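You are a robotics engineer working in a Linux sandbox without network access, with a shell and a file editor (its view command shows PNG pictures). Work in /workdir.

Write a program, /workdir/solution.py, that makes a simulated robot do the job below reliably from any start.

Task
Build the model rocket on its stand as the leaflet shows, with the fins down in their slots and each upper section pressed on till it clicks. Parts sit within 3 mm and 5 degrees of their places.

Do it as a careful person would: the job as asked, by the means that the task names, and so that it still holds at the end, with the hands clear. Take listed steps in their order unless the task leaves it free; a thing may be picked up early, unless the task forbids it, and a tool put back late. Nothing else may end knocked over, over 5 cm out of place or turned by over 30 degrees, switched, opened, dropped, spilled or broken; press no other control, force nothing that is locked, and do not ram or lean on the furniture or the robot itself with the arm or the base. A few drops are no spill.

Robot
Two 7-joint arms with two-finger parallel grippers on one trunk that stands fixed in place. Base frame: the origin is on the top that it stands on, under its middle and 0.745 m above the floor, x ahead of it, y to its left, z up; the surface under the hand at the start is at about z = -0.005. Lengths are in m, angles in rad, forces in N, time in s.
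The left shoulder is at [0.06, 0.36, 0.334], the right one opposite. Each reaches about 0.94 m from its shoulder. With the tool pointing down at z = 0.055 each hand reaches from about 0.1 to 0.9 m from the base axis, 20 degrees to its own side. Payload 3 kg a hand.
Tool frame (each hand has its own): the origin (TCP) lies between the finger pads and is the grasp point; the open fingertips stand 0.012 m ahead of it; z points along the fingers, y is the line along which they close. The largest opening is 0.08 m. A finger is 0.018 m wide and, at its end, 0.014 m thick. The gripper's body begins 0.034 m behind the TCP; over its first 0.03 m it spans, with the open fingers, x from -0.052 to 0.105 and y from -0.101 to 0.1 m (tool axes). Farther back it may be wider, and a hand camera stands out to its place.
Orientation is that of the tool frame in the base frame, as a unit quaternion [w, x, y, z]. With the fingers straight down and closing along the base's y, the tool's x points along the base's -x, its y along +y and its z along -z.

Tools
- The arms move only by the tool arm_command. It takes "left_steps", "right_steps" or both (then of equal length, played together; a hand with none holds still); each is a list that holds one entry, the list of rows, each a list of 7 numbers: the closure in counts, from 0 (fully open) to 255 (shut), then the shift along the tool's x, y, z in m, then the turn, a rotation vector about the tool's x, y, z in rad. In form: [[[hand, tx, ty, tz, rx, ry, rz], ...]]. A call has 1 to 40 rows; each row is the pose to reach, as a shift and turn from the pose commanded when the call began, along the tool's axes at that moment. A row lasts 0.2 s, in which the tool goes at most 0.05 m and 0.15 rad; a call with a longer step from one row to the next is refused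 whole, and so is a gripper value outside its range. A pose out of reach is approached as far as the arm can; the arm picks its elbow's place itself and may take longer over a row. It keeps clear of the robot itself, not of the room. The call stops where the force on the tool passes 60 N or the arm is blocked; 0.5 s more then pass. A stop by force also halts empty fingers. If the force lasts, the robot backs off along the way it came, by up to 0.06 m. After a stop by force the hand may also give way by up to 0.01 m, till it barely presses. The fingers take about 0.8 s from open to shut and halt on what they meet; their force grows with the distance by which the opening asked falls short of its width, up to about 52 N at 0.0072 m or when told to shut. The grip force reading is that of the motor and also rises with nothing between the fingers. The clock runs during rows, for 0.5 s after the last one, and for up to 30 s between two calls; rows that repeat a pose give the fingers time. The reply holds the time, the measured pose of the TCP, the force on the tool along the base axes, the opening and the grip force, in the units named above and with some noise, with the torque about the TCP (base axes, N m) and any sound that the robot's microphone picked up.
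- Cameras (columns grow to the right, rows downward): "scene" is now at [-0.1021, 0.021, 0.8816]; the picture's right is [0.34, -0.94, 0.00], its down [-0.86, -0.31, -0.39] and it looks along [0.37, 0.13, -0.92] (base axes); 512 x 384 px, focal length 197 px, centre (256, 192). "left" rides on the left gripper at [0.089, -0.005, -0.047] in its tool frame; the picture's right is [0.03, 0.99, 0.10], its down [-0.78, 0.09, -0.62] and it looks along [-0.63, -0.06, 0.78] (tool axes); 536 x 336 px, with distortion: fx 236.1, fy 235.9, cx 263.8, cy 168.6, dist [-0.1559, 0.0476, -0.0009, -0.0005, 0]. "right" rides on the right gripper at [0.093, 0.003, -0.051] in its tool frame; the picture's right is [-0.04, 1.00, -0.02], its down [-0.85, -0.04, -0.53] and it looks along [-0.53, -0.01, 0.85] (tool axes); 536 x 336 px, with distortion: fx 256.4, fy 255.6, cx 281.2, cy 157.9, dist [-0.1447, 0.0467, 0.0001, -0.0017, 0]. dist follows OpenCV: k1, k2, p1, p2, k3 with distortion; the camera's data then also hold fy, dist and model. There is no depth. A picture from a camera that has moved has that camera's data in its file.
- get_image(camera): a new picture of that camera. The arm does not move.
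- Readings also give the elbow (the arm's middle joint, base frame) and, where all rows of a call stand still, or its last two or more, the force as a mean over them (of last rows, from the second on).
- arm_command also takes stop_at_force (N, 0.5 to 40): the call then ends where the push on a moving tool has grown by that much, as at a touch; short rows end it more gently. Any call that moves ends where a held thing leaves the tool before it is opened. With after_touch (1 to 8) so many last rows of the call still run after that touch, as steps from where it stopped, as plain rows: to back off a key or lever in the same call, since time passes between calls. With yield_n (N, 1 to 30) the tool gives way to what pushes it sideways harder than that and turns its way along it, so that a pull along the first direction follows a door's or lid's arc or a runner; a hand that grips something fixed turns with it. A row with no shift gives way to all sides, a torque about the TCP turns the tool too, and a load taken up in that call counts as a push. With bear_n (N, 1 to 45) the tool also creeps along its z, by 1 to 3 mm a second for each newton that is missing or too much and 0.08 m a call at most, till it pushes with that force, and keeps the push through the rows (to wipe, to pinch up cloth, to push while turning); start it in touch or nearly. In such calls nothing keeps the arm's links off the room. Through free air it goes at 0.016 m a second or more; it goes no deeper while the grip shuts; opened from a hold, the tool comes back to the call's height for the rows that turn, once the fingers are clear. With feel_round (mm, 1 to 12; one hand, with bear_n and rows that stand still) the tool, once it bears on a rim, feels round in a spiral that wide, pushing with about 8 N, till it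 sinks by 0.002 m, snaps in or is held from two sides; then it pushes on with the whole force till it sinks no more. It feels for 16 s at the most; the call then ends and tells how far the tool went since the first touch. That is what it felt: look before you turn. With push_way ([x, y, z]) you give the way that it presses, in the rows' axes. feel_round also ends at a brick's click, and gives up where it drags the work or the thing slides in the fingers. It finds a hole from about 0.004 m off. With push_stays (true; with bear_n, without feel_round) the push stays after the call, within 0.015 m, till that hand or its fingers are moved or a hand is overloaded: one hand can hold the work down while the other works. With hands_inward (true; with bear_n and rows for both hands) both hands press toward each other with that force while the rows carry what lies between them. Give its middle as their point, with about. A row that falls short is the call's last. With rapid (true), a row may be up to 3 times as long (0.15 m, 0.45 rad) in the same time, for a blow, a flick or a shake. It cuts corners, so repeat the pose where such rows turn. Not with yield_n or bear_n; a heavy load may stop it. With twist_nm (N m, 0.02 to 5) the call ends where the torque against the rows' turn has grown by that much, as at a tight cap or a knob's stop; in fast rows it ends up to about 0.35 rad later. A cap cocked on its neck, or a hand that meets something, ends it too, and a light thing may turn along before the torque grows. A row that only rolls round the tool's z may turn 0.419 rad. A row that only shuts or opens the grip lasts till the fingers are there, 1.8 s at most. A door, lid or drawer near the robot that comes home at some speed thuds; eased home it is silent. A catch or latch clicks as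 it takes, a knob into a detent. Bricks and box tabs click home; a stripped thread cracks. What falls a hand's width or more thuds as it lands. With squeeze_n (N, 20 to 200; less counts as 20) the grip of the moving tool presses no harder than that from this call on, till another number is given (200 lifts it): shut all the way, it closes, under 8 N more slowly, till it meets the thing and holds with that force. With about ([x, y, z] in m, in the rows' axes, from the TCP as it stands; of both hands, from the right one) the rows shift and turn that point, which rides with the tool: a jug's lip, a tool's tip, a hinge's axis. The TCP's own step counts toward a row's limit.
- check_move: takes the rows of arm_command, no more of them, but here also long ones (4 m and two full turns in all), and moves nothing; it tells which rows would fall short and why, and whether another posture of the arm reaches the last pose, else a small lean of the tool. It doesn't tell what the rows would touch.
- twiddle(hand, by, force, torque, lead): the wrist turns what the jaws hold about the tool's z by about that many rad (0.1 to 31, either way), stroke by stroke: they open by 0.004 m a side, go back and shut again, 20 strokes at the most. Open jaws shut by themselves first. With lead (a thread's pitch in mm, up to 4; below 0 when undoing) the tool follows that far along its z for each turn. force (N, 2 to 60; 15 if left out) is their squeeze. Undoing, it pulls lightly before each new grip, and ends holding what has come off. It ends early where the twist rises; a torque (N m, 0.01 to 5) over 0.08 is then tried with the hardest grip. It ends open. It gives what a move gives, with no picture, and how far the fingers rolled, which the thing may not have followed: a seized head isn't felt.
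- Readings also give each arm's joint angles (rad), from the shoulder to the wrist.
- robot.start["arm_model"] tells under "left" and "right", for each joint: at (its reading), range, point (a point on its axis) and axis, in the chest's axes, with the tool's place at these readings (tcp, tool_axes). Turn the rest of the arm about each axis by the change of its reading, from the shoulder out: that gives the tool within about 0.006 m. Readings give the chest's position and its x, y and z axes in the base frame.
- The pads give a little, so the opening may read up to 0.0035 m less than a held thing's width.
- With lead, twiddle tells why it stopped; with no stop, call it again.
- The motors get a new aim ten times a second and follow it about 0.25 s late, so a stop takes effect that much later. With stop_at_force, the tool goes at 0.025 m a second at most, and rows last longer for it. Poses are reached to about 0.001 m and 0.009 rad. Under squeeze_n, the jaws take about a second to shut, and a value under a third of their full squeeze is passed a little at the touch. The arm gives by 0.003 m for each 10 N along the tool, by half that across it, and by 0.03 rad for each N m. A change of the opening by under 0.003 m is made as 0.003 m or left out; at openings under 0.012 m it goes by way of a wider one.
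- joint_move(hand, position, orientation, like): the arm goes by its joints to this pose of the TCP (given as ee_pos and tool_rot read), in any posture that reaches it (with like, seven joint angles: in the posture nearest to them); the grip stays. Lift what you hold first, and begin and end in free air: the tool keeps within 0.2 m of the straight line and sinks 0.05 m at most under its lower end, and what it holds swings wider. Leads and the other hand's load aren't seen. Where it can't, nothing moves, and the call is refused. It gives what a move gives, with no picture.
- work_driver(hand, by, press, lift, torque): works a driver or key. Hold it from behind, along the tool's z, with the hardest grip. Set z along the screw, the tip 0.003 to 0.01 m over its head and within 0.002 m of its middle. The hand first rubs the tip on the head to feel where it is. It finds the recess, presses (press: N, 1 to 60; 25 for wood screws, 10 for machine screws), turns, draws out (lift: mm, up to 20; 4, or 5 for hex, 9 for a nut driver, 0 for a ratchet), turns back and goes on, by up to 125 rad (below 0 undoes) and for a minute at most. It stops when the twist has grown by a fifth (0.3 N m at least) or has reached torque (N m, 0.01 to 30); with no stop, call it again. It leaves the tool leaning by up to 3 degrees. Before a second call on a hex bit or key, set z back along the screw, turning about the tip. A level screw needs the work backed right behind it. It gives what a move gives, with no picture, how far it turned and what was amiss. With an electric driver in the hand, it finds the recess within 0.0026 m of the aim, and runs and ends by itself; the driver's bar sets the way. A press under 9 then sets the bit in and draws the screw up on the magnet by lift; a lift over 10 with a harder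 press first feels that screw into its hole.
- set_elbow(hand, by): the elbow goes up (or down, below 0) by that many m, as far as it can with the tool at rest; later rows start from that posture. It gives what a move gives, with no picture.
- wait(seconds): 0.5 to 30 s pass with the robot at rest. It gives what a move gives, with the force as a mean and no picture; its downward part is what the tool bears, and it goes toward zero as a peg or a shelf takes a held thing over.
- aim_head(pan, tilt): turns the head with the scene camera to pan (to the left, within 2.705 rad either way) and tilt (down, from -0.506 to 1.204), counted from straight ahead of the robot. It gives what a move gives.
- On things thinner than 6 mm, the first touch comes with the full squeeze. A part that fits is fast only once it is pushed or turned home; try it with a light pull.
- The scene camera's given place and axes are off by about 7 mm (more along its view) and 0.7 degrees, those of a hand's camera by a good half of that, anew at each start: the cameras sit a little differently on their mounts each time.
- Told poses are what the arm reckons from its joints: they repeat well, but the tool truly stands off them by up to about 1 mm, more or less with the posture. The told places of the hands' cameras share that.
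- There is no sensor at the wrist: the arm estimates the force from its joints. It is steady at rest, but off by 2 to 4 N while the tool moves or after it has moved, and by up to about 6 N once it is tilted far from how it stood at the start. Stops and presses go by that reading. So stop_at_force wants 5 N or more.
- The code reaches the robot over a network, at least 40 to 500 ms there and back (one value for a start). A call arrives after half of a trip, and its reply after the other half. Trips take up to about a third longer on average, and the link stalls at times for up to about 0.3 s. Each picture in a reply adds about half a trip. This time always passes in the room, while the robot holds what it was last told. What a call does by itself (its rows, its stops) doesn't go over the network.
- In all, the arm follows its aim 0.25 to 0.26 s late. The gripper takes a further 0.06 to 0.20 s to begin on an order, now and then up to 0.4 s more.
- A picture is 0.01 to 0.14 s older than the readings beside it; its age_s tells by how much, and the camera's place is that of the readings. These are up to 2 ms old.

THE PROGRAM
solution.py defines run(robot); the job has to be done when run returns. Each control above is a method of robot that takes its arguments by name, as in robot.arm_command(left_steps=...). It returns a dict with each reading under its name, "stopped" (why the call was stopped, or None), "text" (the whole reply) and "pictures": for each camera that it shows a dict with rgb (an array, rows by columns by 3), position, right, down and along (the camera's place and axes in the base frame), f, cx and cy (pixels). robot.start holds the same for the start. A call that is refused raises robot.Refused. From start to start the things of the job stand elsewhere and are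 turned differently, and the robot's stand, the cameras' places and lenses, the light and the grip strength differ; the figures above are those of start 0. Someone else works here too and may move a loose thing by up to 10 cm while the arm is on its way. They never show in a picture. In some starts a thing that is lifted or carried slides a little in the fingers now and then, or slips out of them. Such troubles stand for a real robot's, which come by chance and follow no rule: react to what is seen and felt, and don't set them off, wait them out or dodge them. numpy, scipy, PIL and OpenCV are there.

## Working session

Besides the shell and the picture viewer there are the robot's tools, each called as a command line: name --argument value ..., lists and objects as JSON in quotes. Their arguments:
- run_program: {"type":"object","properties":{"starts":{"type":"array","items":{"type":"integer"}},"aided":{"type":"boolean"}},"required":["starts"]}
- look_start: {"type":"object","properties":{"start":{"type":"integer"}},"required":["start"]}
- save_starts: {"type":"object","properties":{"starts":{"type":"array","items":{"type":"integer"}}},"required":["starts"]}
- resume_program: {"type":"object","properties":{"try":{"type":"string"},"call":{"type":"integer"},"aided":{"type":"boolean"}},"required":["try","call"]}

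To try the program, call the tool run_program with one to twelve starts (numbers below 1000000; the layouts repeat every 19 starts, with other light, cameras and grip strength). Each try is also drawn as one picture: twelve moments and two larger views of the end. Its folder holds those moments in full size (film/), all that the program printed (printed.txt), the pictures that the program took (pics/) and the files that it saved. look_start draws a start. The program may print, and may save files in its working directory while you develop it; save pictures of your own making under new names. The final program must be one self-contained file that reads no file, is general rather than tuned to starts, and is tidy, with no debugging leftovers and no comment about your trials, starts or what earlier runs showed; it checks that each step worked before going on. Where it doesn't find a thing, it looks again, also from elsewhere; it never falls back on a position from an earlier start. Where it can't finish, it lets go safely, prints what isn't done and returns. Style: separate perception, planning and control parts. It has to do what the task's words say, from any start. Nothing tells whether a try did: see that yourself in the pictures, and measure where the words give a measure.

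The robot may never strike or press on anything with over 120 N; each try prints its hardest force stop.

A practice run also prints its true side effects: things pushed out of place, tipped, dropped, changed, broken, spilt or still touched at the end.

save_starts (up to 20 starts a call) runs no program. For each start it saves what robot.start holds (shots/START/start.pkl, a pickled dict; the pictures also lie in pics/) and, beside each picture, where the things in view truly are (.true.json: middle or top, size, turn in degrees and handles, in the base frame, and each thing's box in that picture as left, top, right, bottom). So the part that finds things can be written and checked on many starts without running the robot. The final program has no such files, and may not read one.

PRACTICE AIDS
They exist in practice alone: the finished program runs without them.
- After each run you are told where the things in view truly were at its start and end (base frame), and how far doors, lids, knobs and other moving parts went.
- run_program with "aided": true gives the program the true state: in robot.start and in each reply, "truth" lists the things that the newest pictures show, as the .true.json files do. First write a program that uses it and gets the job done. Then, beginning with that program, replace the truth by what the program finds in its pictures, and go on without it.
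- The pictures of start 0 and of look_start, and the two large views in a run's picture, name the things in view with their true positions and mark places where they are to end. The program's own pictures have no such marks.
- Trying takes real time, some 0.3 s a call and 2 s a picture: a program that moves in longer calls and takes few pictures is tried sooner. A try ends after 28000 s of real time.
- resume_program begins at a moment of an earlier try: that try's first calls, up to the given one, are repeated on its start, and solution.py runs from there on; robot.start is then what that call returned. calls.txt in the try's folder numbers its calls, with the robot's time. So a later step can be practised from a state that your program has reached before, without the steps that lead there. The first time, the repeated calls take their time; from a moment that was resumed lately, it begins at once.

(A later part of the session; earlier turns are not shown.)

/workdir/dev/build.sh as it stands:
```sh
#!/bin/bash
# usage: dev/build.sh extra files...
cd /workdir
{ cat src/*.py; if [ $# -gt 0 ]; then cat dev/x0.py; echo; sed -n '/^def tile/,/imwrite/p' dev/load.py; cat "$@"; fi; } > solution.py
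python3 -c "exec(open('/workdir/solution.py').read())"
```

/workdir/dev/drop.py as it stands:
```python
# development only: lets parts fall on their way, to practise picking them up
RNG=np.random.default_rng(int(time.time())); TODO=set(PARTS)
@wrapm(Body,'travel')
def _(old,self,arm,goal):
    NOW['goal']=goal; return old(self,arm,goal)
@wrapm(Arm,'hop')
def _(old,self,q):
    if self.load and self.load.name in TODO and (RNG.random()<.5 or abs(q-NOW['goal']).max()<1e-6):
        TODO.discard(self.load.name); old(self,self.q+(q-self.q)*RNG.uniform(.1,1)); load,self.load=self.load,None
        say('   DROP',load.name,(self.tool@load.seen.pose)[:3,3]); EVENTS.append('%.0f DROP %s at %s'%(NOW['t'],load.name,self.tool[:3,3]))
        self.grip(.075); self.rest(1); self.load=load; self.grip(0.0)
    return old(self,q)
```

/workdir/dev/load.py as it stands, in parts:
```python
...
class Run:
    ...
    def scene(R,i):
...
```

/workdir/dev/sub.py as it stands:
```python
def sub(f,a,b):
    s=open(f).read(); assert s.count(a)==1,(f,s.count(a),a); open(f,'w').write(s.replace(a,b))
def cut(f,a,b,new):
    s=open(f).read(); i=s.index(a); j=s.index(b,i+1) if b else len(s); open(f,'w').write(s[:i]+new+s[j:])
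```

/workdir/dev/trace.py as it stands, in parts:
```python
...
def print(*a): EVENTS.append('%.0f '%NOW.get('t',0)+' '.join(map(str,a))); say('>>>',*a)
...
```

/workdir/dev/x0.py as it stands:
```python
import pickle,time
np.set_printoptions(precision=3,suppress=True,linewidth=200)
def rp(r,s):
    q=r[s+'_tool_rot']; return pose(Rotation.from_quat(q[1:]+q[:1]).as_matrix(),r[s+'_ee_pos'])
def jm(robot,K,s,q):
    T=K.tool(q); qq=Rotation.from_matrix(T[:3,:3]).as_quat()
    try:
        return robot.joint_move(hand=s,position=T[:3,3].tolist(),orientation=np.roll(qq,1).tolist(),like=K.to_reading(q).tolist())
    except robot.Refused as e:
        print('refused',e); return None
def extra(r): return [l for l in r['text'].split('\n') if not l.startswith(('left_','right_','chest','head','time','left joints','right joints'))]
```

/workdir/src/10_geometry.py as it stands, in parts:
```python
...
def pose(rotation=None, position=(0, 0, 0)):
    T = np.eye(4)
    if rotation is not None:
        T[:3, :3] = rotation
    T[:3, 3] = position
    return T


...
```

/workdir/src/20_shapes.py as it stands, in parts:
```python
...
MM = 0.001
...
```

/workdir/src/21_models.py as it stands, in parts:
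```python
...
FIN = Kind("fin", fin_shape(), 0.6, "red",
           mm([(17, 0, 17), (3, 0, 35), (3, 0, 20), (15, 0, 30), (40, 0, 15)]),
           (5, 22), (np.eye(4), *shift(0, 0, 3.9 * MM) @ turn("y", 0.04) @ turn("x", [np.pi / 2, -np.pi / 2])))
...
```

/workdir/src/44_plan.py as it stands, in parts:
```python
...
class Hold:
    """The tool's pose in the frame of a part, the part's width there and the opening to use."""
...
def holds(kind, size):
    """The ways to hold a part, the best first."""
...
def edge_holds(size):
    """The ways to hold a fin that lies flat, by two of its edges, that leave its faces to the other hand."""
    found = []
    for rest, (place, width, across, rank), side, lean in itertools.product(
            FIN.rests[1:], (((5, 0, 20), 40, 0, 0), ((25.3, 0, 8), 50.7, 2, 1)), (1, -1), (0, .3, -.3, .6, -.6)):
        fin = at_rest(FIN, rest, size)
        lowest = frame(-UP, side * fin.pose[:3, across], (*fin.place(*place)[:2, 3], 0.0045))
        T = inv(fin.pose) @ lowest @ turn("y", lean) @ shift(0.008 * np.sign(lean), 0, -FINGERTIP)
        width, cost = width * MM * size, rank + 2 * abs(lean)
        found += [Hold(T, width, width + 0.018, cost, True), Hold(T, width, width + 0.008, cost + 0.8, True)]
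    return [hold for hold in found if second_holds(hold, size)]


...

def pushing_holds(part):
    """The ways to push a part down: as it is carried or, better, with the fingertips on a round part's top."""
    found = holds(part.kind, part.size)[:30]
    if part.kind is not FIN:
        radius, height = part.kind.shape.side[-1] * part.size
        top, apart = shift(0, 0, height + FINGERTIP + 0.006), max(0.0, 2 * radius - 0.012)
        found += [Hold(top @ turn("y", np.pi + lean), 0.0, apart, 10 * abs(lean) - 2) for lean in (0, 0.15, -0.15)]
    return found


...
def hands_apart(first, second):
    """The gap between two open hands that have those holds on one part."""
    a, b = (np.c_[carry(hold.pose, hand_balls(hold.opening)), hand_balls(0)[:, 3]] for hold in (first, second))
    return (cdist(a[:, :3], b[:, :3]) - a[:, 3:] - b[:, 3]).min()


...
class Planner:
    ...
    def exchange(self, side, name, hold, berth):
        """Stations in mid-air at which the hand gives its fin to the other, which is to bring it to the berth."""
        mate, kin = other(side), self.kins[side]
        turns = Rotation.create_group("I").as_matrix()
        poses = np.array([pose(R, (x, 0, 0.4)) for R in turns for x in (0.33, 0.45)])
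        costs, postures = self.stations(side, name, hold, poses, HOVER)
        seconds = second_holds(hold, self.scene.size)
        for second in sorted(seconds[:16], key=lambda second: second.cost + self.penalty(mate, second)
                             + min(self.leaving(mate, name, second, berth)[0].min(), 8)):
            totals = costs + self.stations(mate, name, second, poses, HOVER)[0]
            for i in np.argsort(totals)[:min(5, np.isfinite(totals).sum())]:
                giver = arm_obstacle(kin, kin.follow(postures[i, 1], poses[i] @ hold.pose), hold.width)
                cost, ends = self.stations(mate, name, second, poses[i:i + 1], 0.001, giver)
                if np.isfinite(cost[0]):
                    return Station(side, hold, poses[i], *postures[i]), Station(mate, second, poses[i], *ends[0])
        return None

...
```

```bash
cd /workdir && cat src/24_fit.py src/42_space.py; cat dev/sub.py
```

```text
# ======================================================================================
# PERCEPTION: fitting a thing to pictures
# ======================================================================================

def traces(thing, views, others=(), most=1000):
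    """The thing's traces in those views that show enough of it past the other things."""
    found = [Trace(view, thing, others, most) for view in views]
    return [trace for trace in found if len(trace.points) >= 15]


def edge_support(found, offsets=np.zeros((1, 3))):
    """How well the traces lie on edges, from 0 to 1, for each shift of the thing."""
    if not found:
        return np.zeros(len(offsets))
    return np.average([trace.support(offsets) for trace in found], 0, [len(t.points) for t in found])


def slide(guesses, views, offsets, others=(), toll=0.03):
    """The guess, shifted by one of the offsets, whose edges the views bear out best.

    The longest shift is taken only where it gains more support than the toll."""
    best, best_merit = guesses[0], -np.inf
    for guess in guesses:
        merit = edge_support(traces(guess, views, others, 200), offsets)
        merit = merit - toll * norm(offsets) / max(norm(offsets).max(), MM)
        if merit.max() > best_merit:
            best, best_merit = guess.at(shift(offsets[merit.argmax()]) @ guess.pose), merit.max()
    return best


def fit(thing, views, spread, others=(), about=None, expected=None, reaches=(4, 3, 2, 2)):
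    """Draws the thing onto the edges near it.

    spread tells how far it may be off the expected pose: three shifts and three turns in the
    frame about (by default, the base's axes at its middle), and its size."""
    about = shift(thing.middle) if about is None else about
    expected = thing.pose if expected is None else expected
    spread = np.maximum(spread, 1e-6)
    view_spread = 0.25 * MM * min(1.0, np.ptp([view.eye for view in views], axis=0).max() / 0.2 + 0.1)

    def moved(x):
        step = x[:7] * spread
        return Thing(thing.kind, about @ from_step(step) @ inv(about) @ expected, thing.size + step[6])

    def misses(x):
        T, slips = moved(x).scaled, x[7:].reshape(-1, 3) * view_spread
        return np.concatenate([t.misses(t.view.to_camera @ shift(slips[views.index(t.view)]) @ T)
                               for t in found])

    x = np.zeros(7 + 3 * len(views))
    x[:6] = to_step(inv(about) @ thing.pose @ inv(expected) @ about) / spread[:6]
    for reach in reaches:
        found = [trace.match(reach) for trace in traces(moved(x), views, others)]
        if found:
            weights = np.concatenate([t.weights * min(1, 0.15 / t.local[:, 2].mean()) for t in found])
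            x = robust_solve(misses, weights, x, 0.4 * reach)[0]
    return moved(x)


def slots_matched(thing, views, others=()):
    """The thing, turned about its axis so that the fin can's slots lie on the dark spots of its top, if they show."""
    can = next((member for member in thing.members[::-1] if member.kind is not FIN), thing)
    if can.kind is not CAN:
        return thing
    angles = np.arange(72) * np.pi / 36
    ring = apply(can.scaled, Turned.ring(13.6 * MM, CAN.shape.height, angles)[0])
    wave, spread = 0j, 1e-9
    for view in views:
        shown = view.shows(ring, others)
        if shown.mean() > 0.45 and unit(view.eye - ring[0]) @ can.pose[:3, 2] > 0.4:
            light = np.log(pick(view.tones, view.project(ring[shown]))[:, 0] + 10)
            wave += np.mean((light.mean() - light) * np.exp(3j * angles[shown]))
            spread += light.std()
    angle = np.angle(wave) / 3
    return thing.at(thing.pose @ turn("z", angle)) if abs(wave) > 0.38 * spread and abs(angle) > 0.12 else thing


def outline_mask(thing, view):
    """The pixels that the thing covers."""
    shape, mask = thing.kind.shape, np.zeros(view.rgb.shape[:2], np.uint8)
    for faces in shape.prisms:
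        corners = view.project(apply(thing.scaled, np.vstack(faces)))
        cv2.fillConvexPoly(mask, cv2.convexHull((corners * 8).astype(np.int32)), 1, shift=3)
    return mask > 0


class GripFit:
    """Finds how a part lies between the pads, from the hand's own view and its former pose in the tool frame."""

    def __init__(self, part, view, others):
        self.view, self.others, self.former = view, others, part.at(view.tool @ part.pose)
        self.shares = np.maximum(np.sum(Trace(view, self.former, others).normals ** 2, 0), 4)
        self.area = max(outline_mask(self.former, view).sum(), 1)

    def edge_merit(self, part, offsets):
        """Support less the unlikeliness of the slide. The few edges across the picture count as much as the rest."""
        trace, tool = Trace(self.view, part, self.others), self.view.tool
        trace.stress = trace.normals ** 2 @ (50 / self.shares)
        slip = to_step(inv(tool) @ part.pose @ inv(self.former.pose) @ tool)
        surprise = (norm(offsets @ tool[:3, :3] + slip[:3]) / 0.005) ** 2 + (slip[4] / 0.14) ** 2
        return (trace.support(offsets) - 0.2) * min(trace.stress.sum() / 100, 1.2) - 0.012 * surprise

    def merit(self, part):
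        merit = self.edge_merit(part, np.zeros((1, 3)))[0]
        if part.kind in (FIN, BAY, CONE):
            merit += np.sum(self.view.colours[part.kind.colour][outline_mask(part, self.view)] - 0.5) / self.area
        return merit

    def fitted(self, guess, shifts, tilt):
        return fit(guess, [self.view], [shifts, 0.0002, shifts, 0.003, tilt, 0.003, 0], self.others,
                   self.view.tool, self.former.pose, (3, 3, 2, 2))

    def solve(self):
        """The part in the tool frame, and whether it has slid."""
        tool, former = self.view.tool, self.former
        offsets = lattice([0.014, 0, 0.014], 0.001) @ tool[:3, :3].T
        guesses = [former.at(T @ former.pose) for T in tool @ turn("y", np.arange(-12, 13) * 0.04) @ inv(tool)]
        guesses = [part.at(shift(offsets[self.edge_merit(part, offsets).argmax()]) @ part.pose) for part in guesses]
        far = max((self.fitted(part, 0.004, 0.1) for part in sorted(guesses, key=self.merit)[-4:]), key=self.merit)
        near = self.fitted(former, 0.0007, 0.01)
        slid = self.merit(far) > self.merit(near) + 0.09
        return former.at(inv(tool) @ (far if slid else near).pose), slid


# ======================================================================================
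# PLANNING: free space and ways through it
# ======================================================================================

def beads(first, last, radius, count):
    """Balls (x, y, z, radius) in a row."""
    return np.c_[np.linspace(first, last, count), np.full(count, radius)]


LINK_BALLS = [np.vstack(rows) for rows in (
    (beads((0, -.075, 0), (0, -.03, 0), .058, 2), beads((0, -.03, -.06), (0, 0, -.17), .058, 3)),
    (beads((0, 0, .03), (0, 0, .075), .058, 2), beads((0, -.06, .03), (0, -.17, 0), .058, 3)),
    (beads((0, 0, -.1), (.02, .02, -.05), .057, 2), beads((.083, .02, 0), (.083, .06, 0), .054, 2)),
    (beads((0, 0, .02), (0, 0, .06), .054, 2), beads((-.06, .05, .02), (-.083, .1, 0), .057, 2)),
    (beads((0, 0, -.22), (0, .04, -.17), .055, 2), beads((0, .07, -.13), (0, .09, -.06), .035, 3),
     beads((0, .05, 0), (0, .08, 0), .05, 2)),
    ((0, 0, 0, .052), beads((.088, .035, 0), (.088, -.01, 0), .05, 2)),
    ((0, 0, .075, .047), (.03, .03, .082, .03), (.052, .052, .085, .026)))]
LINK_OF_BALL = np.concatenate([np.full(len(b), i) for i, b in enumerate(LINK_BALLS)])
HAND_BALLS = np.vstack(
    [beads((x, -.093, -.044), (x, .093, -.044), .011, 16) for x in (-.009, .009)]
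    + [beads((0, -.082, z), (0, .082, z), .025, 7) for z in (-.06, -.082)]
    + [beads((-.045, y, -.057), (-.045, y, -.074), .013, 2) for y in (-.007, .007)]
    + [beads((.035, 0, -.092), (.07, 0, -.077), .012, 3), (.097, 0, -.063, .025)])


def link_balls(kin):
    """The links of that arm, each in its own frame: the left arm mirrors the right."""
    flips = ([1, kin.mirror, 1, 1], [1, 1, kin.mirror, 1])
    return [balls * flips[i % 2] for i, balls in enumerate(LINK_BALLS)]


def hand_balls(opening):
    """The gripper with its camera and fingers, in the tool frame."""
    finger = np.vstack(
        [beads((x, .007, .0055), (x, .007, -.002), .0068, 2) for x in (-.003, .003)]
        + [beads((x, .002, .0105), (x, .012, .0105), .002, 2) for x in (-.0075, .0075)]
        + [beads((0, .013, -.011), (0, .018, -.028), .0105, 3)])
    finger[:, 1] += opening / 2
    return np.vstack([HAND_BALLS, finger, finger * [1, -1, 1, 1]])


def carry(T, balls):
    """Middles of the balls for each of the stacked poses."""
    return balls[:, :3] @ np.swapaxes(T[..., :3, :3], -1, -2) + T[..., None, :3, 3]


class Solid:
    """A prism with rounded upright edges: a box, a cylinder or something between."""

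    def __init__(self, T, half, radius=0.0, margin=0.0):
        self.to_local, self.middle = inv(T), T[:3, 3]
        self.half, self.radius, self.margin = np.array(half, float), radius, margin
        self.extent = abs(T[:3, :3]) @ (self.half + [radius, radius, 0]) + margin

    def distance(self, points):
        p = abs(apply(self.to_local, points)) - self.half
        side = norm(np.maximum(p[:, :2], 0)) + np.minimum(p[:, :2].max(1), 0) - self.radius
        outside = np.hypot(np.maximum(side, 0), np.maximum(p[:, 2], 0))
        return outside + np.minimum(np.maximum(side, p[:, 2]), 0) - self.margin


class Hull:
    """The convex hull of some points. Off its edges it seems a little nearer than it is."""

    def __init__(self, T, points, margin):
        self.to_local, low, high = inv(T), points.min(0), points.max(0)
        self.planes = np.vstack([np.unique(ConvexHull(points).equations.round(9), axis=0),
                                 np.c_[np.eye(3), -high], np.c_[-np.eye(3), low]]) - [0, 0, 0, margin]
        self.middle, self.extent = apply(T, (low + high) / 2), abs(T[:3, :3]) @ (high - low) / 2 + margin

    def distance(self, points):
        return (apply(self.to_local, points) @ self.planes[:, :3].T + self.planes[:, 3]).max(1)


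@functools.lru_cache(maxsize=200)
def solids_of(thing):
    """The room that a thing takes, with a margin for what is not known of it."""
    shape = thing.kind.shape
    if isinstance(shape, Assembly):
        return [solid for member in thing.members for solid in solids_of(member)]
    if isinstance(shape, Blocks):
        margin = {FIN: 0.0, HOLDER: 0.0, LEAFLET: 0.008}.get(thing.kind, 0.004)
        return [Hull(thing.pose, np.vstack(faces) * thing.size, margin) for faces in shape.prisms]
    steps = [(shape.radius, 0.0)]
    for radius, height in shape.side[:-1]:
        if radius < steps[-1][0] - 2.5 * MM:
            steps.append((radius, height))
    steps = np.array(steps + [(0, shape.height)]) * thing.size
    return [Solid(thing.pose @ shift(0, 0, (z + top) / 2), (0, 0, (top - z) / 2), radius)
            for (radius, z), (_, top) in zip(steps, steps[1:])]


def load_balls(part):
    """Three balls that hold a part."""
    corners = part.kind.shape.corners
    sides = np.ptp(corners, axis=0) * part.size
    step = part.pose[:3, sides.argmax()] * sides.max() / 3
    return beads(part.middle - step, part.middle + step, np.hypot(np.median(sides) / 2, sides.max() / 6), 3)


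def trunk_solids(shoulders):
    """The camera mast and the feet of the arms, with the room that the robot keeps from them."""
    solids = [Solid(shift(0, 0, .025), (0, 0, .025), .052, .002),
              Solid(shift(-.04, 0, .075), (.105, .027, .025)),
              Solid(frame((-.16, 0, .75), (1, 0, 0), (-.085, 0, .475)), (.005, 0, .42), .02),
              Solid(shift(-.13, 0, .92), (.06, .08, .06), 0, .02)]
    for x, y, _ in shoulders:
        solids += [Solid(shift(x - .045, y, .02), (.06, .035, .02), .05, .026),
                   Solid(shift(x - .02, y, .07), (.02, 0, .075), .06, .031),
                   Solid(shift(x, y, .22), (0, 0, .08), 0, .104),
                   Solid(shift(x - .03, y, -.004), (.13, .097, .005))]
    return solids


class Space:
    """Clearances of one arm, with the given balls for its hand and load, from all that stands still.

    The yard is the part of the table where the kit lies; elsewhere the hand keeps high.
    The tool also keeps behind the planes of the fence."""

    RANGE = 0.04        # larger clearances are all the same
    LINK_ROOM = 0.015   # the links need that much more than the hand: the elbow may stray
    CRUISE = 0.34       # a height of the tool above all that stands on the table

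    def __init__(self, kin, solids, other_arm, floor, yard, hand):
        self.kin, self.solids, self.other_arm = kin, solids, other_arm
        self.floor, self.yard, self.hand, self.fence = floor, yard, hand, np.zeros((0, 4))
        self.links = link_balls(kin)
        self.link_radii = np.concatenate(self.links)[:, 3]

    def ball_clearance(self, middles, radii, table=True):
        points = middles.reshape(-1, 3)
        gap = points[:, 2] - (self.floor if table else -np.inf)
        if len(points):
            reach = radii.max() + self.RANGE
            x, y, z = np.ascontiguousarray(points.T)
            low, high = points.min(0), points.max(0)

            def within(a, b):
                if (a > high).any() or (b < low).any():
                    return []
                return np.flatnonzero((z < b[2]) & (z > a[2]) & (x > a[0]) & (x < b[0])
                                      & (y > a[1]) & (y < b[1]))

            for solid in self.solids:
                near = within(solid.middle - solid.extent - reach, solid.middle + solid.extent + reach)
                if len(near):
                    gap[near] = np.minimum(gap[near], solid.distance(points[near]))
            for balls in self.other_arm:
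                near = within((balls[:, :3] - balls[:, 3:]).min(0) - reach,
                              (balls[:, :3] + balls[:, 3:]).max(0) + reach)
                if len(near):
                    apart = cdist(points[near], balls[:, :3]) - balls[:, 3]
                    gap[near] = np.minimum(gap[near], apart.min(1))
        return (gap.reshape(middles.shape[:-1]) - radii).min(-1, initial=self.RANGE)

    def hand_clearance(self, tools, table=True):
        return self.ball_clearance(carry(tools, self.hand), self.hand[:, 3], table)

    def table_clearance(self, tools):
        return (carry(tools, self.hand)[..., 2] - self.hand[:, 3]).min(-1) - self.floor

    def headroom(self, tools):
        """How far the tool is within the fence and above its lowest height, which rises outside the yard."""
        tcp = tools[..., :3, 3]
        outside = norm(tcp[..., :2] - np.clip(tcp[..., :2], *self.yard))
        within = -(tools[..., 3] @ self.fence.T).max(-1, initial=-1)
        return np.minimum(within, tcp[..., 2] - np.minimum(2 * (outside - 0.1), self.CRUISE))

    def link_clearance(self, q, frames=None):
        frames = self.kin.frames(q) if frames is None else frames
        middles = np.concatenate([carry(frames[:, i], b) for i, b in enumerate(self.links)], 1)
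        free, upper = LINK_OF_BALL >= 2, LINK_OF_BALL < 2
        wrist = np.arange(len(free)) >= np.flatnonzero(LINK_OF_BALL == 4)[3]
        gap = self.ball_clearance(middles[:, free], self.link_radii[free] + self.LINK_ROOM)
        big = self.hand[self.hand[:, 3] > 0.012]
        outer = np.concatenate([middles[:, wrist], carry(frames[:, 7], big), frames[:, 7:, :3, 3]], 1)
        radii = np.r_[self.link_radii[wrist], big[:, 3], 0.05]
        apart = norm(outer[:, :, None] - middles[:, None, upper])
        own = (apart - radii[:, None] - self.link_radii[upper]).min((1, 2), initial=1)
        return np.minimum(gap, own - 0.032)

    def clearance(self, q):
        frames = self.kin.frames(q)
        tools = frames[:, 7]
        return np.min([self.link_clearance(q, frames), self.hand_clearance(tools), self.headroom(tools)], 0)

    def run(self, q, tools, room, slack):
        """The postures in which the arm follows the tool poses from q on, while it has that room and slack."""
        postures = np.array(list(itertools.accumulate(tools, self.kin.follow, initial=q))[1:])
        there = abs(self.kin.tool(postures) - tools).max((1, 2)) < 0.002
        return postures[:np.cumprod(there & (self.clearance(postures) > room) & (self.kin.slack(postures) > slack)).sum()]


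def arm_obstacle(kin, q, opening=None):
    """A resting arm as groups of balls with some room round them; given its opening, the hand is just itself."""
    fingers = beads((0, -.045, -.01), (0, .045, -.01), .025, 3)
    groups = link_balls(kin) + [np.vstack([HAND_BALLS[HAND_BALLS[:, 3] > 0.012], fingers])]
    groups = [balls + [0, 0, 0, 0.02] for balls in groups]
    if opening is not None:
        groups[-1] = hand_balls(opening)
    placed = [np.c_[carry(T, balls), balls[:, 3]] for T, balls in zip(kin.frames(q), groups)]
    return [np.vstack(placed[:2]), np.vstack(placed[2:5]), np.vstack(placed[5:])]


class Router:
    """Finds a way in joint space: straight if possible, else by two random trees."""

    ROOM = 0.025

    def __init__(self, space, start, goal, seed):
        self.space, self.ends = space, np.array([start, goal])
        self.end_room = space.clearance(self.ends) - 0.003
        self.random = np.random.default_rng(seed)

    def free_part(self, a, b):
        """The share of the straight move from a to b that is free."""
        count = int(norm(b - a) / 0.05) + 1
        q = np.linspace(a, b, count + 1)[1:]
        need = (self.end_room + 0.04 * norm(q[:, None] - self.ends)).min(1)
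        blocked = np.flatnonzero(self.space.clearance(q) < np.minimum(need, self.ROOM))
        return blocked[0] / count if len(blocked) else 1.0

    def grow(self, tree, target, limit):
        nodes, parents = tree
        nearest = int(norm(np.array(nodes) - target).argmin())
        share = min(1.0, limit / max(norm(target - nodes[nearest]), 1e-9))
        step = (target - nodes[nearest]) * share
        part = self.free_part(nodes[nearest], nodes[nearest] + step)
        if part > 0:
            nodes.append(nodes[nearest] + step * (1 if part == 1 else 0.8 * part))
            parents.append(nearest)
        return part

    def find(self, tries=400):
        if self.free_part(*self.ends) == 1:
            return list(self.ends)
        kin = self.space.kin
        trees = [([q], [-1]) for q in self.ends]
        for attempt in range(tries):
            middle = self.ends[0] + (self.ends[1] - self.ends[0]) * self.random.random()
            target = middle + self.random.normal(size=7) * min(1.2, 0.3 + attempt / 100)
            target = np.clip(target, kin.low + 0.15, kin.high - 0.15)
            first, second = trees[attempt % 2], trees[1 - attempt % 2]
            if self.grow(first, target, 1.2) > 0 and self.grow(second, first[0][-1], 99) == 1:
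                halves = []
                for nodes, parents in trees:
                    chain = [len(nodes) - 1]
                    while parents[chain[-1]] >= 0:
                        chain.append(parents[chain[-1]])
                    halves.append([nodes[i] for i in chain])
                return self.shorten(halves[0][::-1] + halves[1][1:])
        return None

    def shorten(self, way):
        for _ in range(3):
            i = 1
            while i < len(way) - 1:
                before, after = way[i - 1], way[i + 1]
                if self.free_part(before, after) == 1:
                    del way[i]
                    continue
                drawn_in = 0.7 * way[i] + 0.15 * (before + after)
                if self.free_part(before, drawn_in) == 1 and self.free_part(drawn_in, after) == 1:
                    way[i] = drawn_in
                i += 1
        return way


def hops(kin, a, b, longest):
    """Splits a joint move so that the robot has no reason to take another way than the straight."""
    track = kin.tool(np.linspace(a, b, 21))[:, :3, 3]
    stray = cdist(track, np.linspace(track[0], track[-1], 21)).min(1).max()
    sag = min(track[0, 2], track[-1, 2]) - track[:, 2].min()
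    if stray < 0.13 and sag < 0.025 and abs(b - a).max() < longest:
        return [b]
    return hops(kin, a, (a + b) / 2, longest) + hops(kin, (a + b) / 2, b, longest)


def sub(f,a,b):
    s=open(f).read(); assert s.count(a)==1,(f,s.count(a),a); open(f,'w').write(s.replace(a,b))
def cut(f,a,b,new):
    s=open(f).read(); i=s.index(a); j=s.index(b,i+1) if b else len(s); open(f,'w').write(s[:i]+new+s[j:])
```

```bash
cd /workdir && cat dev/trace.py dev/load.py dev/tp.py
```

```text
# development-only logging
import traceback
TILES=[]; EVENTS=[]; NOW={'t':0,'n':0,'log':0,'views':0,'sheets':0}
_print=print
def say(*a):
    with open('say.txt','a') as f: _print('%6.1f'%NOW.get('t',0),*a,file=f)
def print(*a): EVENTS.append('%.0f '%NOW.get('t',0)+' '.join(map(str,a))); say('>>>',*a)
def wrapm(cls,name):
    def deco(f):
        old=getattr(cls,name); setattr(cls,name,lambda self,*a,**k: f(old,self,*a,**k))
    return deco
def store(kind,item):
    with open('log.pkl','ab') as f: pickle.dump((kind,item),f)
def mmv(v): return (np.asarray(v)*1000).round(1).tolist()
def dump(t): return (t.kind.name,t.pose,t.size)+(([(m.kind.name,m.pose) for m in t.members[1:]],) if len(t.members)>1 else ())
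def flush_tiles():
    if TILES: sheet(TILES,6,'fit%d.jpg'%NOW['sheets']); NOW['sheets']+=1; TILES.clear()
def addtile(th,views,others,label):
    for v in views[-1:]:
        p=Trace(v,th,others).pixels; c=v.project(th.corners).clip([0,0],v.size)
        im=tile(v,p[::2],(c.min(0)+c.max(0))/2,int(np.ptp(c,axis=0).max()+50),300,.7)
        cv2.putText(im,'%d %s'%(NOW['log'],label),(2,14),0,.45,(255,255,0),1); TILES.append(im)
    if len(TILES)>=24: flush_tiles()
def record(what,scene,name,views,before,after,**more):
    store('log',dict(what=what,name=name,views=[v.number for v in views],screens=[[dump(t) for t in v.screens[1:]] for v in views],before=before and dump(before),after=after and dump(after),things={n:dump(t) for n,t in scene.things.items()},lost={n:dump(t) for n,t in scene.lost.items()},built=list(scene.built),floor=scene.floor,size=scene.size,leaflets=[dump(t) for t in scene.leaflets],clutter=[(t.kind.shape.corners,t.pose) for t in scene.clutter],t=NOW['t'],**more)); NOW['log']+=1
@wrapm(Body,'__init__')
def _(old,self,robot):
    old(self,robot); NOW['body']=self
@wrapm(Arm,'note')
def _(old,self,r):
    NOW['t']=r['time_s']; NOW['n']+=1; out=old(self,r)
    x=[l[:200] for l in extra(r) if 'changed by as much' not in l and not l.startswith('truth')]
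    if x: say('   reply',NOW['n'],x)
    if any('heard' in l and 'snap' not in l for l in x): EVENTS.append('%.0f %s'%(NOW['t'],[l for l in x if 'heard' in l]))
    return out
@wrapm(Arm,'reaches')
def _(old,self,*g):
    NOW['n']+=1; t=self.robot.check_move(**self.steps(g))['text']
    if 'fall short' in t: say('   check',t[:250])
    return 'fall short' not in t
@wrapm(Arm,'hop')
def _(old,self,q):
    q0=self.q; jm=self.robot.joint_move
    class R:
        Refused=self.robot.Refused
        def joint_move(**k):
            try: return jm(**k)
            except R.Refused as e: say('   why',str(e)[:300]); raise
        wait=self.robot.wait
    robot,self.robot=self.robot,R
    try: out=old(self,q)
    finally: self.robot=robot
    store('hops',(self.side,q0,q,self.q,out,NOW['t'],NOW['body'].arms[other(self.side)].q))
    if not out: say('   REFUSED hop',self.side,self.q,q); EVENTS.append('%.0f refused'%NOW['t'])
    elif abs(self.q-q).max()>.3: say('   hop dev',self.side,self.q,q)
    return out
@wrapm(Arm,'look')
def _(old,self):
    real=self.robot; got={}
    class R:
        wait=real.wait
        def get_image(**k): got.update(real.get_image(**k)); NOW['n']+=1; return got
    self.robot=R
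    try: v=old(self)
    finally: self.robot=real
    v.number=NOW['views']; NOW['views']+=1
    store('views',dict(pic=dict(v.picture,rgb=cv2.imencode('.png',v.rgb)[1]),tool=v.tool,pose=v.pose,opening=v.opening,truth=got.get('truth'),t=NOW['t'],side=self.side))
    for t in got.get('truth') or []:
        if t['name']=='rocket stand':
            if 'stand' in NOW and norm(np.subtract(t['centre'],NOW['stand']))>.002: say('   TRUE stand moved',NOW['stand'],t['centre']); EVENTS.append('%.0f TRUE stand moved %s'%(NOW['t'],mmv(np.subtract(t['centre'],NOW['stand']))))
            NOW['stand']=t['centre']
    return v
@wrapm(Scene,'track')
def _(old,self,name,views):
    b=self.things[name]; out=old(self,name,views); a=self.things[name]; o=self.others(name)
    say('track',NOW['log'],name,out,mmv(a.middle-b.middle),np.degrees(to_step(a.pose@inv(b.pose))[3:]).round(1).tolist(),'clar %.2f'%clarity(a,views,o),'pts',[len(Trace(v,a,o).points) for v in views])
    addtile(a,views,o,'track '+name); record('track',self,name,views,b,a); return out
@wrapm(Scene,'gauge')
def _(old,self,views):
    b=(self.floor,self.size); t=self.things['stand']; old(self,views); say('gauge',np.round(b,4),'->','%.4f %.4f'%(self.floor,self.size),self.things['stand'].middle); record('gauge',self,'stand',views,t,self.things['stand'])
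@wrapm(Scene,'survey')
def _(old,self,views,names,*a):
    b=set(self.things); record('survey',self,None,views,None,None,names=list(names),area=a,poses=[v.pose for v in views]); old(self,views,names,*a); say('survey',NOW['log']-1,len(views),{n:t.middle.round(3).tolist() for n,t in self.things.items() if n not in b},'missing',[n for n in names if n not in self.things])
@wrapm(Scene,'on_rocket')
def _(old,self,name,views):
    out=old(self,name,views); o=self.others(name,'stand')
    say('on_rocket',NOW['log'],name,out and ('h %.1f like %.2f'%(out[1]*1000,likeness(out[0],views,o)),mmv((out[0].pose-self.seat(out[0].kind,out[0].pose))[:2,3])))
    addtile(out[0] if out else self.things[name],views,o,'seat '+name); record('on_rocket',self,name,views,None,out and out[0]); return out
@wrapm(GripFit,'solve')
def _(old,self):
    a,slid=old(self); view=self.view; w=a.at(view.tool@a.pose); o=self.others; part=self.former.at(inv(view.tool)@self.former.pose)
    say('in_hand',NOW['log'],part.kind.name,'SLID' if slid else '',mmv((a.pose-part.pose)[:3,3]),np.degrees(to_step(a.pose@inv(part.pose))[3:]).round(1).tolist(),'clar %.2f'%clarity(w,[view],o),'w',view.opening)
    if slid: EVENTS.append('%.0f slid %s %s'%(NOW['t'],part.kind.name,mmv(to_step(a.pose@inv(part.pose))[[0,2,4]])))
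    addtile(w,[view],o,'hand'); record('in_hand',NOW['body'].scene,part.kind.name,[view],part,a); return a,slid
@wrapm(Builder,'step')
def _(old,self,kind,*a):
    say('=== STEP call',NOW['n'],kind.name); return old(self,kind,*a)
@wrapm(Handler,'reach')
def _(old,self,name,s):
    say('--- reach call',NOW['n'],name,s.side,'lean %.0f hold %.1f cost %.1f'%(np.degrees(np.arctan2(-s.hold.pose[0,2],-s.hold.pose[2,2])),s.hold.cost,s.cost),'edges' if s.hold.by_edges else ''); return old(self,name,s)
for _n in ('put_down','hand_over','push_home','turn_can'):
    @wrapm(Handler,_n)
    def _(old,self,*a):
        say('---',old.__name__,'call',NOW['n']); EVENTS.append('%.0f %s'%(NOW['t'],old.__name__)); return old(self,*a)
@wrapm(Joiner,'miss_in_touch')
def _(old,self):
    b=self.offset(self.arm.tool); m=old(self); NOW['pecks']=NOW.get('pecks',0)+1; say('  peck',mmv(b),'seen',mmv(self.offset(self.arm.tool)),'miss',mmv(m@self.mouth[:3,:3])); return m
@wrapm(Joiner,'enter')
def _(old,self):
    NOW['pecks']=0
    try: old(self); say('  entered',mmv(self.offset(self.arm.tool)@self.mouth[:3,:3]))
    finally: NOW.setdefault('P',[]).append(NOW['pecks'])
@wrapm(Joiner,'lower')
def _(old,self):
    old(self); say('  lowered',mmv(self.offset(self.arm.tool)+UP*self.depth))
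@wrapm(Arm,'move')
def _(old,self,*g,**k):
    out=old(self,*g,**k)
    if not out and k.get('stop_at_force') not in (6,11): say('   stop',k,mmv((self.tool-g[-1])[:3,3]),self.force)
    return out
_run=run
def run(robot):
    t=time.process_time()
    try: _run(robot)
    except Exception: EVENTS.append(traceback.format_exc()[-900:]); say(traceback.format_exc())
    flush_tiles()
    import resource
    _print('t %.0f cpu %.0f calls %d pics %d pecks %s mem %d'%(NOW['t'],time.process_time()-t,NOW['n'],NOW['views'],NOW.get('P'),resource.getrusage(0).ru_maxrss/1000)); _print('\n'.join(EVENTS[-30:]))
import sys,glob,pickle,time,os
for f in sorted(glob.glob('/workdir/src/*.py')): exec(compile(open(f).read(),f,'exec'))
exec(open('/workdir/dev/x0.py').read())
SETS=sorted(glob.glob('/workdir/runs/00[79]_*/data.pkl'))
def tile(view,pts,centre,w,out=400,gamma=0.8,cols=None):
    c=np.round(centre); im=cv2.getRectSubPix(view.rgb,(w|1,w|1),(float(c[0]),float(c[1]))); k=out/(w|1)
    im=cv2.resize(im,(out,out),interpolation=cv2.INTER_CUBIC); im=(255*(im/255)**gamma).astype(np.uint8)
    for i,p in enumerate(pts):
        v=(p-c+(w|1)/2)*k
        if 0<=v[0]<out-1 and 0<=v[1]<out-1: im[int(v[1]-.5):int(v[1]-.5)+2,int(v[0]-.5):int(v[0]-.5)+2]=(0,255,0) if cols is None else cols[i]
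    return im
def sheet(tiles,n,name='/workdir/v/a.png'):
    tiles=list(tiles)
    while len(tiles)%n: tiles.append(tiles[0]*0)
    cv2.imwrite(name,np.vstack([np.hstack(tiles[i:i+n]) for i in range(0,len(tiles),n)])[:,:,::-1])
def dataset(f,tags=None,own=False):
    st=int(f.split('start')[1].split('/')[0]); d=pickle.load(open(f,'rb')); cal=pickle.load(open('/workdir/dev/cal.pkl','rb'))[st]; V=[]
    for e in d:
        if e['side']=='scene': v=View(e['pic'])
        else: v=View(e['pic'],rp(e['read'],e['side']),0.08); v.place(v.told@from_step(cal['cam'][e['side']]))
        v.tag=e['tag']; v.truth=e['truth']
        if tags is None or e['tag'] in tags: V.append(v)
    K=dict(stand=STAND,can=CAN,fin=FIN,tube=TUBE,bay=BAY,cone=CONE,holder=HOLDER)
    return st,V,[Thing(K[k],T@np.diag([1/norm(T[:3,0])]*3+[1]),norm(T[:3,0])) for k,T in cal['objs']],cal
KINDS={k.name:k for k in (STAND,CAN,FIN,TUBE,BAY,CONE,HOLDER,LEAFLET)}
def und(d):
    t=d and Thing(KINDS[d[0]],d[1],d[2])
    for k,T in d[3] if d and len(d)>3 else []: t=t.joined(Thing(KINDS[k],T,d[2]))
    return t
class Run:
    def __init__(R,name):
        R.name=name; f=open(f'/workdir/runs/{name}/log.pkl','rb'); R.d=pickle.load(f); R.old=isinstance(R.d,dict)
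        if not R.old:
            f.seek(0); R.d=collections.defaultdict(list)
            try:
                while True: k,e=pickle.load(f); R.d[k].append(e)
            except EOFError: pass
            for e in R.d['log']:
                for j,T in zip(e['views'],e.get('poses',[])): R.d['views'][j]['pose']=T
        R.log=R.d['log']
    def view(R,i):
        e=R.d['views'][i]; v=View(dict(e['pic'],rgb=cv2.imdecode(e['pic']['rgb'],1)),e['tool'],e['opening']); v.place(e['pose']); v.truth=e.get('truth'); return v
    def views(R,i):
        e=R.log[i]; V=[R.view(j) for j in e['views']]
        for v,s in zip(V,e['screens']): v.screens+=[und(t) for t in s]
        return V
    def scene(R,i):
        e=R.log[i]; S=Scene([(.06,.36,.334),(.06,-.36,.334)]); S.floor,S.size,S.built=e['floor'],e['size'],list(e['built'])
        S.things={n:und(t) for n,t in e['things'].items()}; S.leaflets=[und(t) for t in e['leaflets']]; S.lost={n:und(t) for n,t in e.get('lost',{}).items()}
        S.clutter=[Thing(Kind('clutter',Blocks([box(*zip(c.min(0),c.max(0)))],1.0,[])),T) for c,T in e.get('clutter',[])]
        if e['what'] in('track','gauge'): S.things[e['name']]=und(e['before'])
        if R.old and 'stand' in S.things:
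            B,S.built=[n for n in S.built if n!='stand'],[]
            for n in B:
                if n in S.things: S.build_in(n)
        return S
exec(open('/workdir/dev/load.py').read())
import json
KIND={'rocket stand':STAND,'fin can':CAN,'body tube':TUBE,'payload bay':BAY,'nose cone':CONE,'fin holder':HOLDER,'leaflet':LEAFLET}
start=pickle.load(open('/workdir/shots/0/start.pkl','rb')); KINS={s:Kinematics(start,s) for s in SIDES}
def truth_scene(st):
    L=[]
    for f in glob.glob(f'/workdir/shots/{st}/pics/*.true.json'):
        d=json.load(open(f)); L+=d if isinstance(d,list) else d.get('things',d)
    for f in glob.glob(f'/workdir/runs/00[79]_start{st}/data.pkl'):
        for e in pickle.load(open(f,'rb'))[:10]: L+=e['truth']
    if st==12: L.append(dict(name='fin holder',centre=[.25,-.2,0],size=[.14,.034,.017],yaw=-100,tilt=0))
    T={(t['name'],tuple(t['centre'])):t for t in L}.values()
    s=[t for t in T if t['name']=='rocket stand'][0]; S=Scene([k.shoulder for k in KINS.values()]); S.floor=s['foot_top_z'][0]; S.size=s['size'][0]/.12
    for t in T:
        if t['name'] not in KIND:
            if t['name']!='rocket fin':
                a,b,c=np.array(t['size'])/2; S.clutter.append(Thing(Kind('clutter',Blocks([box((-a,a),(-b,b),(-c,c))],1,[])),shift(t['centre'])@turn('z',np.radians(t['yaw']))))
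            continue
        k=KIND[t['name']]; z={HOLDER:t['size'][0]/.14,LEAFLET:t['size'][0]/.42}.get(k,S.size)
        th=at_rest(k,k.rests[0],z); th=th.at(shift(0,0,S.floor)@turn('z',np.radians(t['yaw']-30*(k is CAN)))@th.pose); th=th.at(shift((t['centre']-th.middle)*[1,1,0])@th.pose)
        if k is LEAFLET: S.leaflets.append(th)
        else: S.things[k.name]=th
    for n,i in zip(FINS,(-1,0,1)): S.things[n]=Thing(FIN,slot_in_holder(S.things[HOLDER.name],i,S.size),S.size)
    return S
def dry(S):
    P=Planner(S,KINS); out=[]
    for kind in PARTS.values():
        t=time.time()
        for _ in range(3):
            st=kind is FIN and P.can_turn()
            if not st: break
            out.append('TURN %s %.0f'%(st[0].side[0],np.degrees(st[1]))); S.things['stand']=S.rocket.at(S.rocket.pose@turn('z',st[1]))
        b=P.berth(kind); c={P.pick(n,b):n for n in S.loose(kind)}; p=cheapest(c); n=c[p]; part=S.things[n]
        if not p:
            r=P.stopover(n,b)
            if r:
                p=P.pick(n,r); out.append('RELAY %s %.1f %s'%(p.side,p.hold.cost,r.poses[0,:2,3].round(2))); part=S.things[n]=part.at(r.poses[0]); p=P.pick(n,b)
        if p:
            h=Hold(inv(part.pose)@p.part@p.hold.pose,p.hold.width,p.hold.opening); q=P.place(p.side,n,h,b); S.things[n]=part.at(q.part)
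            push=P.visit(n,pushing_holds(S.things[n]))
            out.append('%s %s h%.1f c%.1f%s %.0fs'%(n[-3:],p.side[0],p.hold.cost,p.cost,'' if push else ' nopush',time.time()-t))
        else: out.append(n[-3:]+' NONE %.0fs'%(time.time()-t)); S.things[n]=part.at(b.poses[0])
        S.build_in(n)
    return out
if __name__=='__main__':
    for st in range(int(sys.argv[1]),19,2): print(st,' | '.join(dry(truth_scene(st))),flush=True)
```

```bash
cd /workdir && export OMP_NUM_THREADS=1 OPENBLAS_NUM_THREADS=1 && cat > /tmp/e.py <<'EOF'
exec(open('/workdir/dev/sub.py').read())
f='/workdir/src/44_plan.py'
cut(f,"        width, cost = width * MM * size, rank + 2 * abs(lean)\n","def pushing_holds",'''        for room, extra in ((0.018, 0), (0.008, 0.8)):
            hold = Hold(T, width * MM * size, width * MM * size + room, rank + 2 * abs(lean) + extra, True)
            found += [dataclasses.replace(hold, cost=hold.cost + second.cost)
                      for second in second_holds(hold, size, 0.008)[:1]]
    return found


def second_holds(first, size, gap):
    """The holds on a fin, the best first, that keep the gap from the hand that has the first one."""
    return [second for second in holds(FIN, size)[:40] if hands_apart(first, second) > gap]


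''')
sub(f,"second_holds(hold, self.scene.size)","second_holds(hold, self.scene.size, 0.006)")
EOF
python /tmp/e.py && python - <<'EOF'
exec(open('/workdir/dev/load.py').read())
for h in edge_holds(1.0): print(round(h.width,3),round(h.opening,3),round(h.cost,2),h.pose[:3,2].round(2),h.pose[:3,0].round(2))
EOF
dev/build.sh dev/trace.py dev/drop.py
```

```text
0.04 0.058 2.36 [ 0.04 -1.   -0.  ] [1.   0.04 0.  ]
0.04 0.048 3.16 [ 0.04 -1.   -0.  ] [1.   0.04 0.  ]
0.04 0.058 1.17 [ 0.33 -0.94 -0.  ] [0.94 0.33 0.  ]
0.04 0.048 2.39 [ 0.33 -0.94 -0.  ] [0.94 0.33 0.  ]
0.04 0.058 1.77 [ 0.6 -0.8 -0. ] [0.8 0.6 0. ]
0.04 0.048 2.57 [ 0.6 -0.8 -0. ] [0.8 0.6 0. ]
0.04 0.058 2.36 [ 0.04 -1.   -0.  ] [-1.   -0.04 -0.  ]
0.04 0.048 3.16 [ 0.04 -1.   -0.  ] [-1.   -0.04 -0.  ]
0.04 0.058 1.17 [ 0.33 -0.94 -0.  ] [-0.94 -0.33 -0.  ]
0.04 0.048 2.39 [ 0.33 -0.94 -0.  ] [-0.94 -0.33 -0.  ]
0.04 0.058 1.77 [ 0.6 -0.8 -0. ] [-0.8 -0.6 -0. ]
0.04 0.048 2.57 [ 0.6 -0.8 -0. ] [-0.8 -0.6 -0. ]
0.051 0.069 3.64 [ 0.04 -1.   -0.  ] [ 0. -0.  1.]
0.051 0.059 4.44 [ 0.04 -1.   -0.  ] [ 0. -0.  1.]
0.051 0.069 4.84 [ 0.03 -0.82  0.56] [-0.02  0.56  0.83]
0.051 0.059 5.0 [ 0.03 -0.82  0.56] [-0.02  0.56  0.83]
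0.051 0.069 1.6 [ 0.04 -0.95  0.3 ] [ 0.01 -0.3  -0.96]
0.051 0.059 2.4 [ 0.04 -0.95  0.3 ] [ 0.01 -0.3  -0.96]
0.051 0.069 2.2 [ 0.03 -0.82  0.56] [ 0.02 -0.56 -0.83]
0.051 0.059 3.0 [ 0.03 -0.82  0.56] [ 0.02 -0.56 -0.83]
0.04 0.058 2.36 [ 0.04  1.   -0.  ] [ 1.   -0.04  0.  ]
0.04 0.048 3.16 [ 0.04  1.   -0.  ] [ 1.   -0.04  0.  ]
0.04 0.058 1.17 [ 0.33  0.94 -0.  ] [ 0.94 -0.33  0.  ]
0.04 0.048 2.39 [ 0.33  0.94 -0.  ] [ 0.94 -0.33  0.  ]
0.04 0.058 1.77 [ 0.6  0.8 -0. ] [ 0.8 -0.6  0. ]
0.04 0.048 2.57 [ 0.6  0.8 -0. ] [ 0.8 -0.6  0. ]
0.04 0.058 2.36 [ 0.04  1.   -0.  ] [-1.    0.04 -0.  ]
0.04 0.048 3.16 [ 0.04  1.   -0.  ] [-1.    0.04 -0.  ]
0.04 0.058 1.17 [ 0.33  0.94 -0.  ] [-0.94  0.33 -0.  ]
0.04 0.048 2.39 [ 0.33  0.94 -0.  ] [-0.94  0.33 -0.  ]
0.04 0.058 1.77 [ 0.6  0.8 -0. ] [-0.8  0.6 -0. ]
0.04 0.048 2.57 [ 0.6  0.8 -0. ] [-0.8  0.6 -0. ]
0.051 0.069 3.64 [ 0.04  1.   -0.  ] [0. 0. 1.]
0.051 0.059 4.44 [ 0.04  1.   -0.  ] [0. 0. 1.]
0.051 0.069 4.84 [0.03 0.82 0.56] [-0.02 -0.56  0.83]
0.051 0.059 5.0 [0.03 0.82 0.56] [-0.02 -0.56  0.83]
0.051 0.069 1.6 [0.04 0.95 0.3 ] [ 0.01  0.3  -0.96]
0.051 0.059 2.4 [0.04 0.95 0.3 ] [ 0.01  0.3  -0.96]
0.051 0.069 2.2 [0.03 0.82 0.56] [ 0.02  0.56 -0.83]
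0.051 0.059 3.0 [0.03 0.82 0.56] [ 0.02  0.56 -0.83]
```

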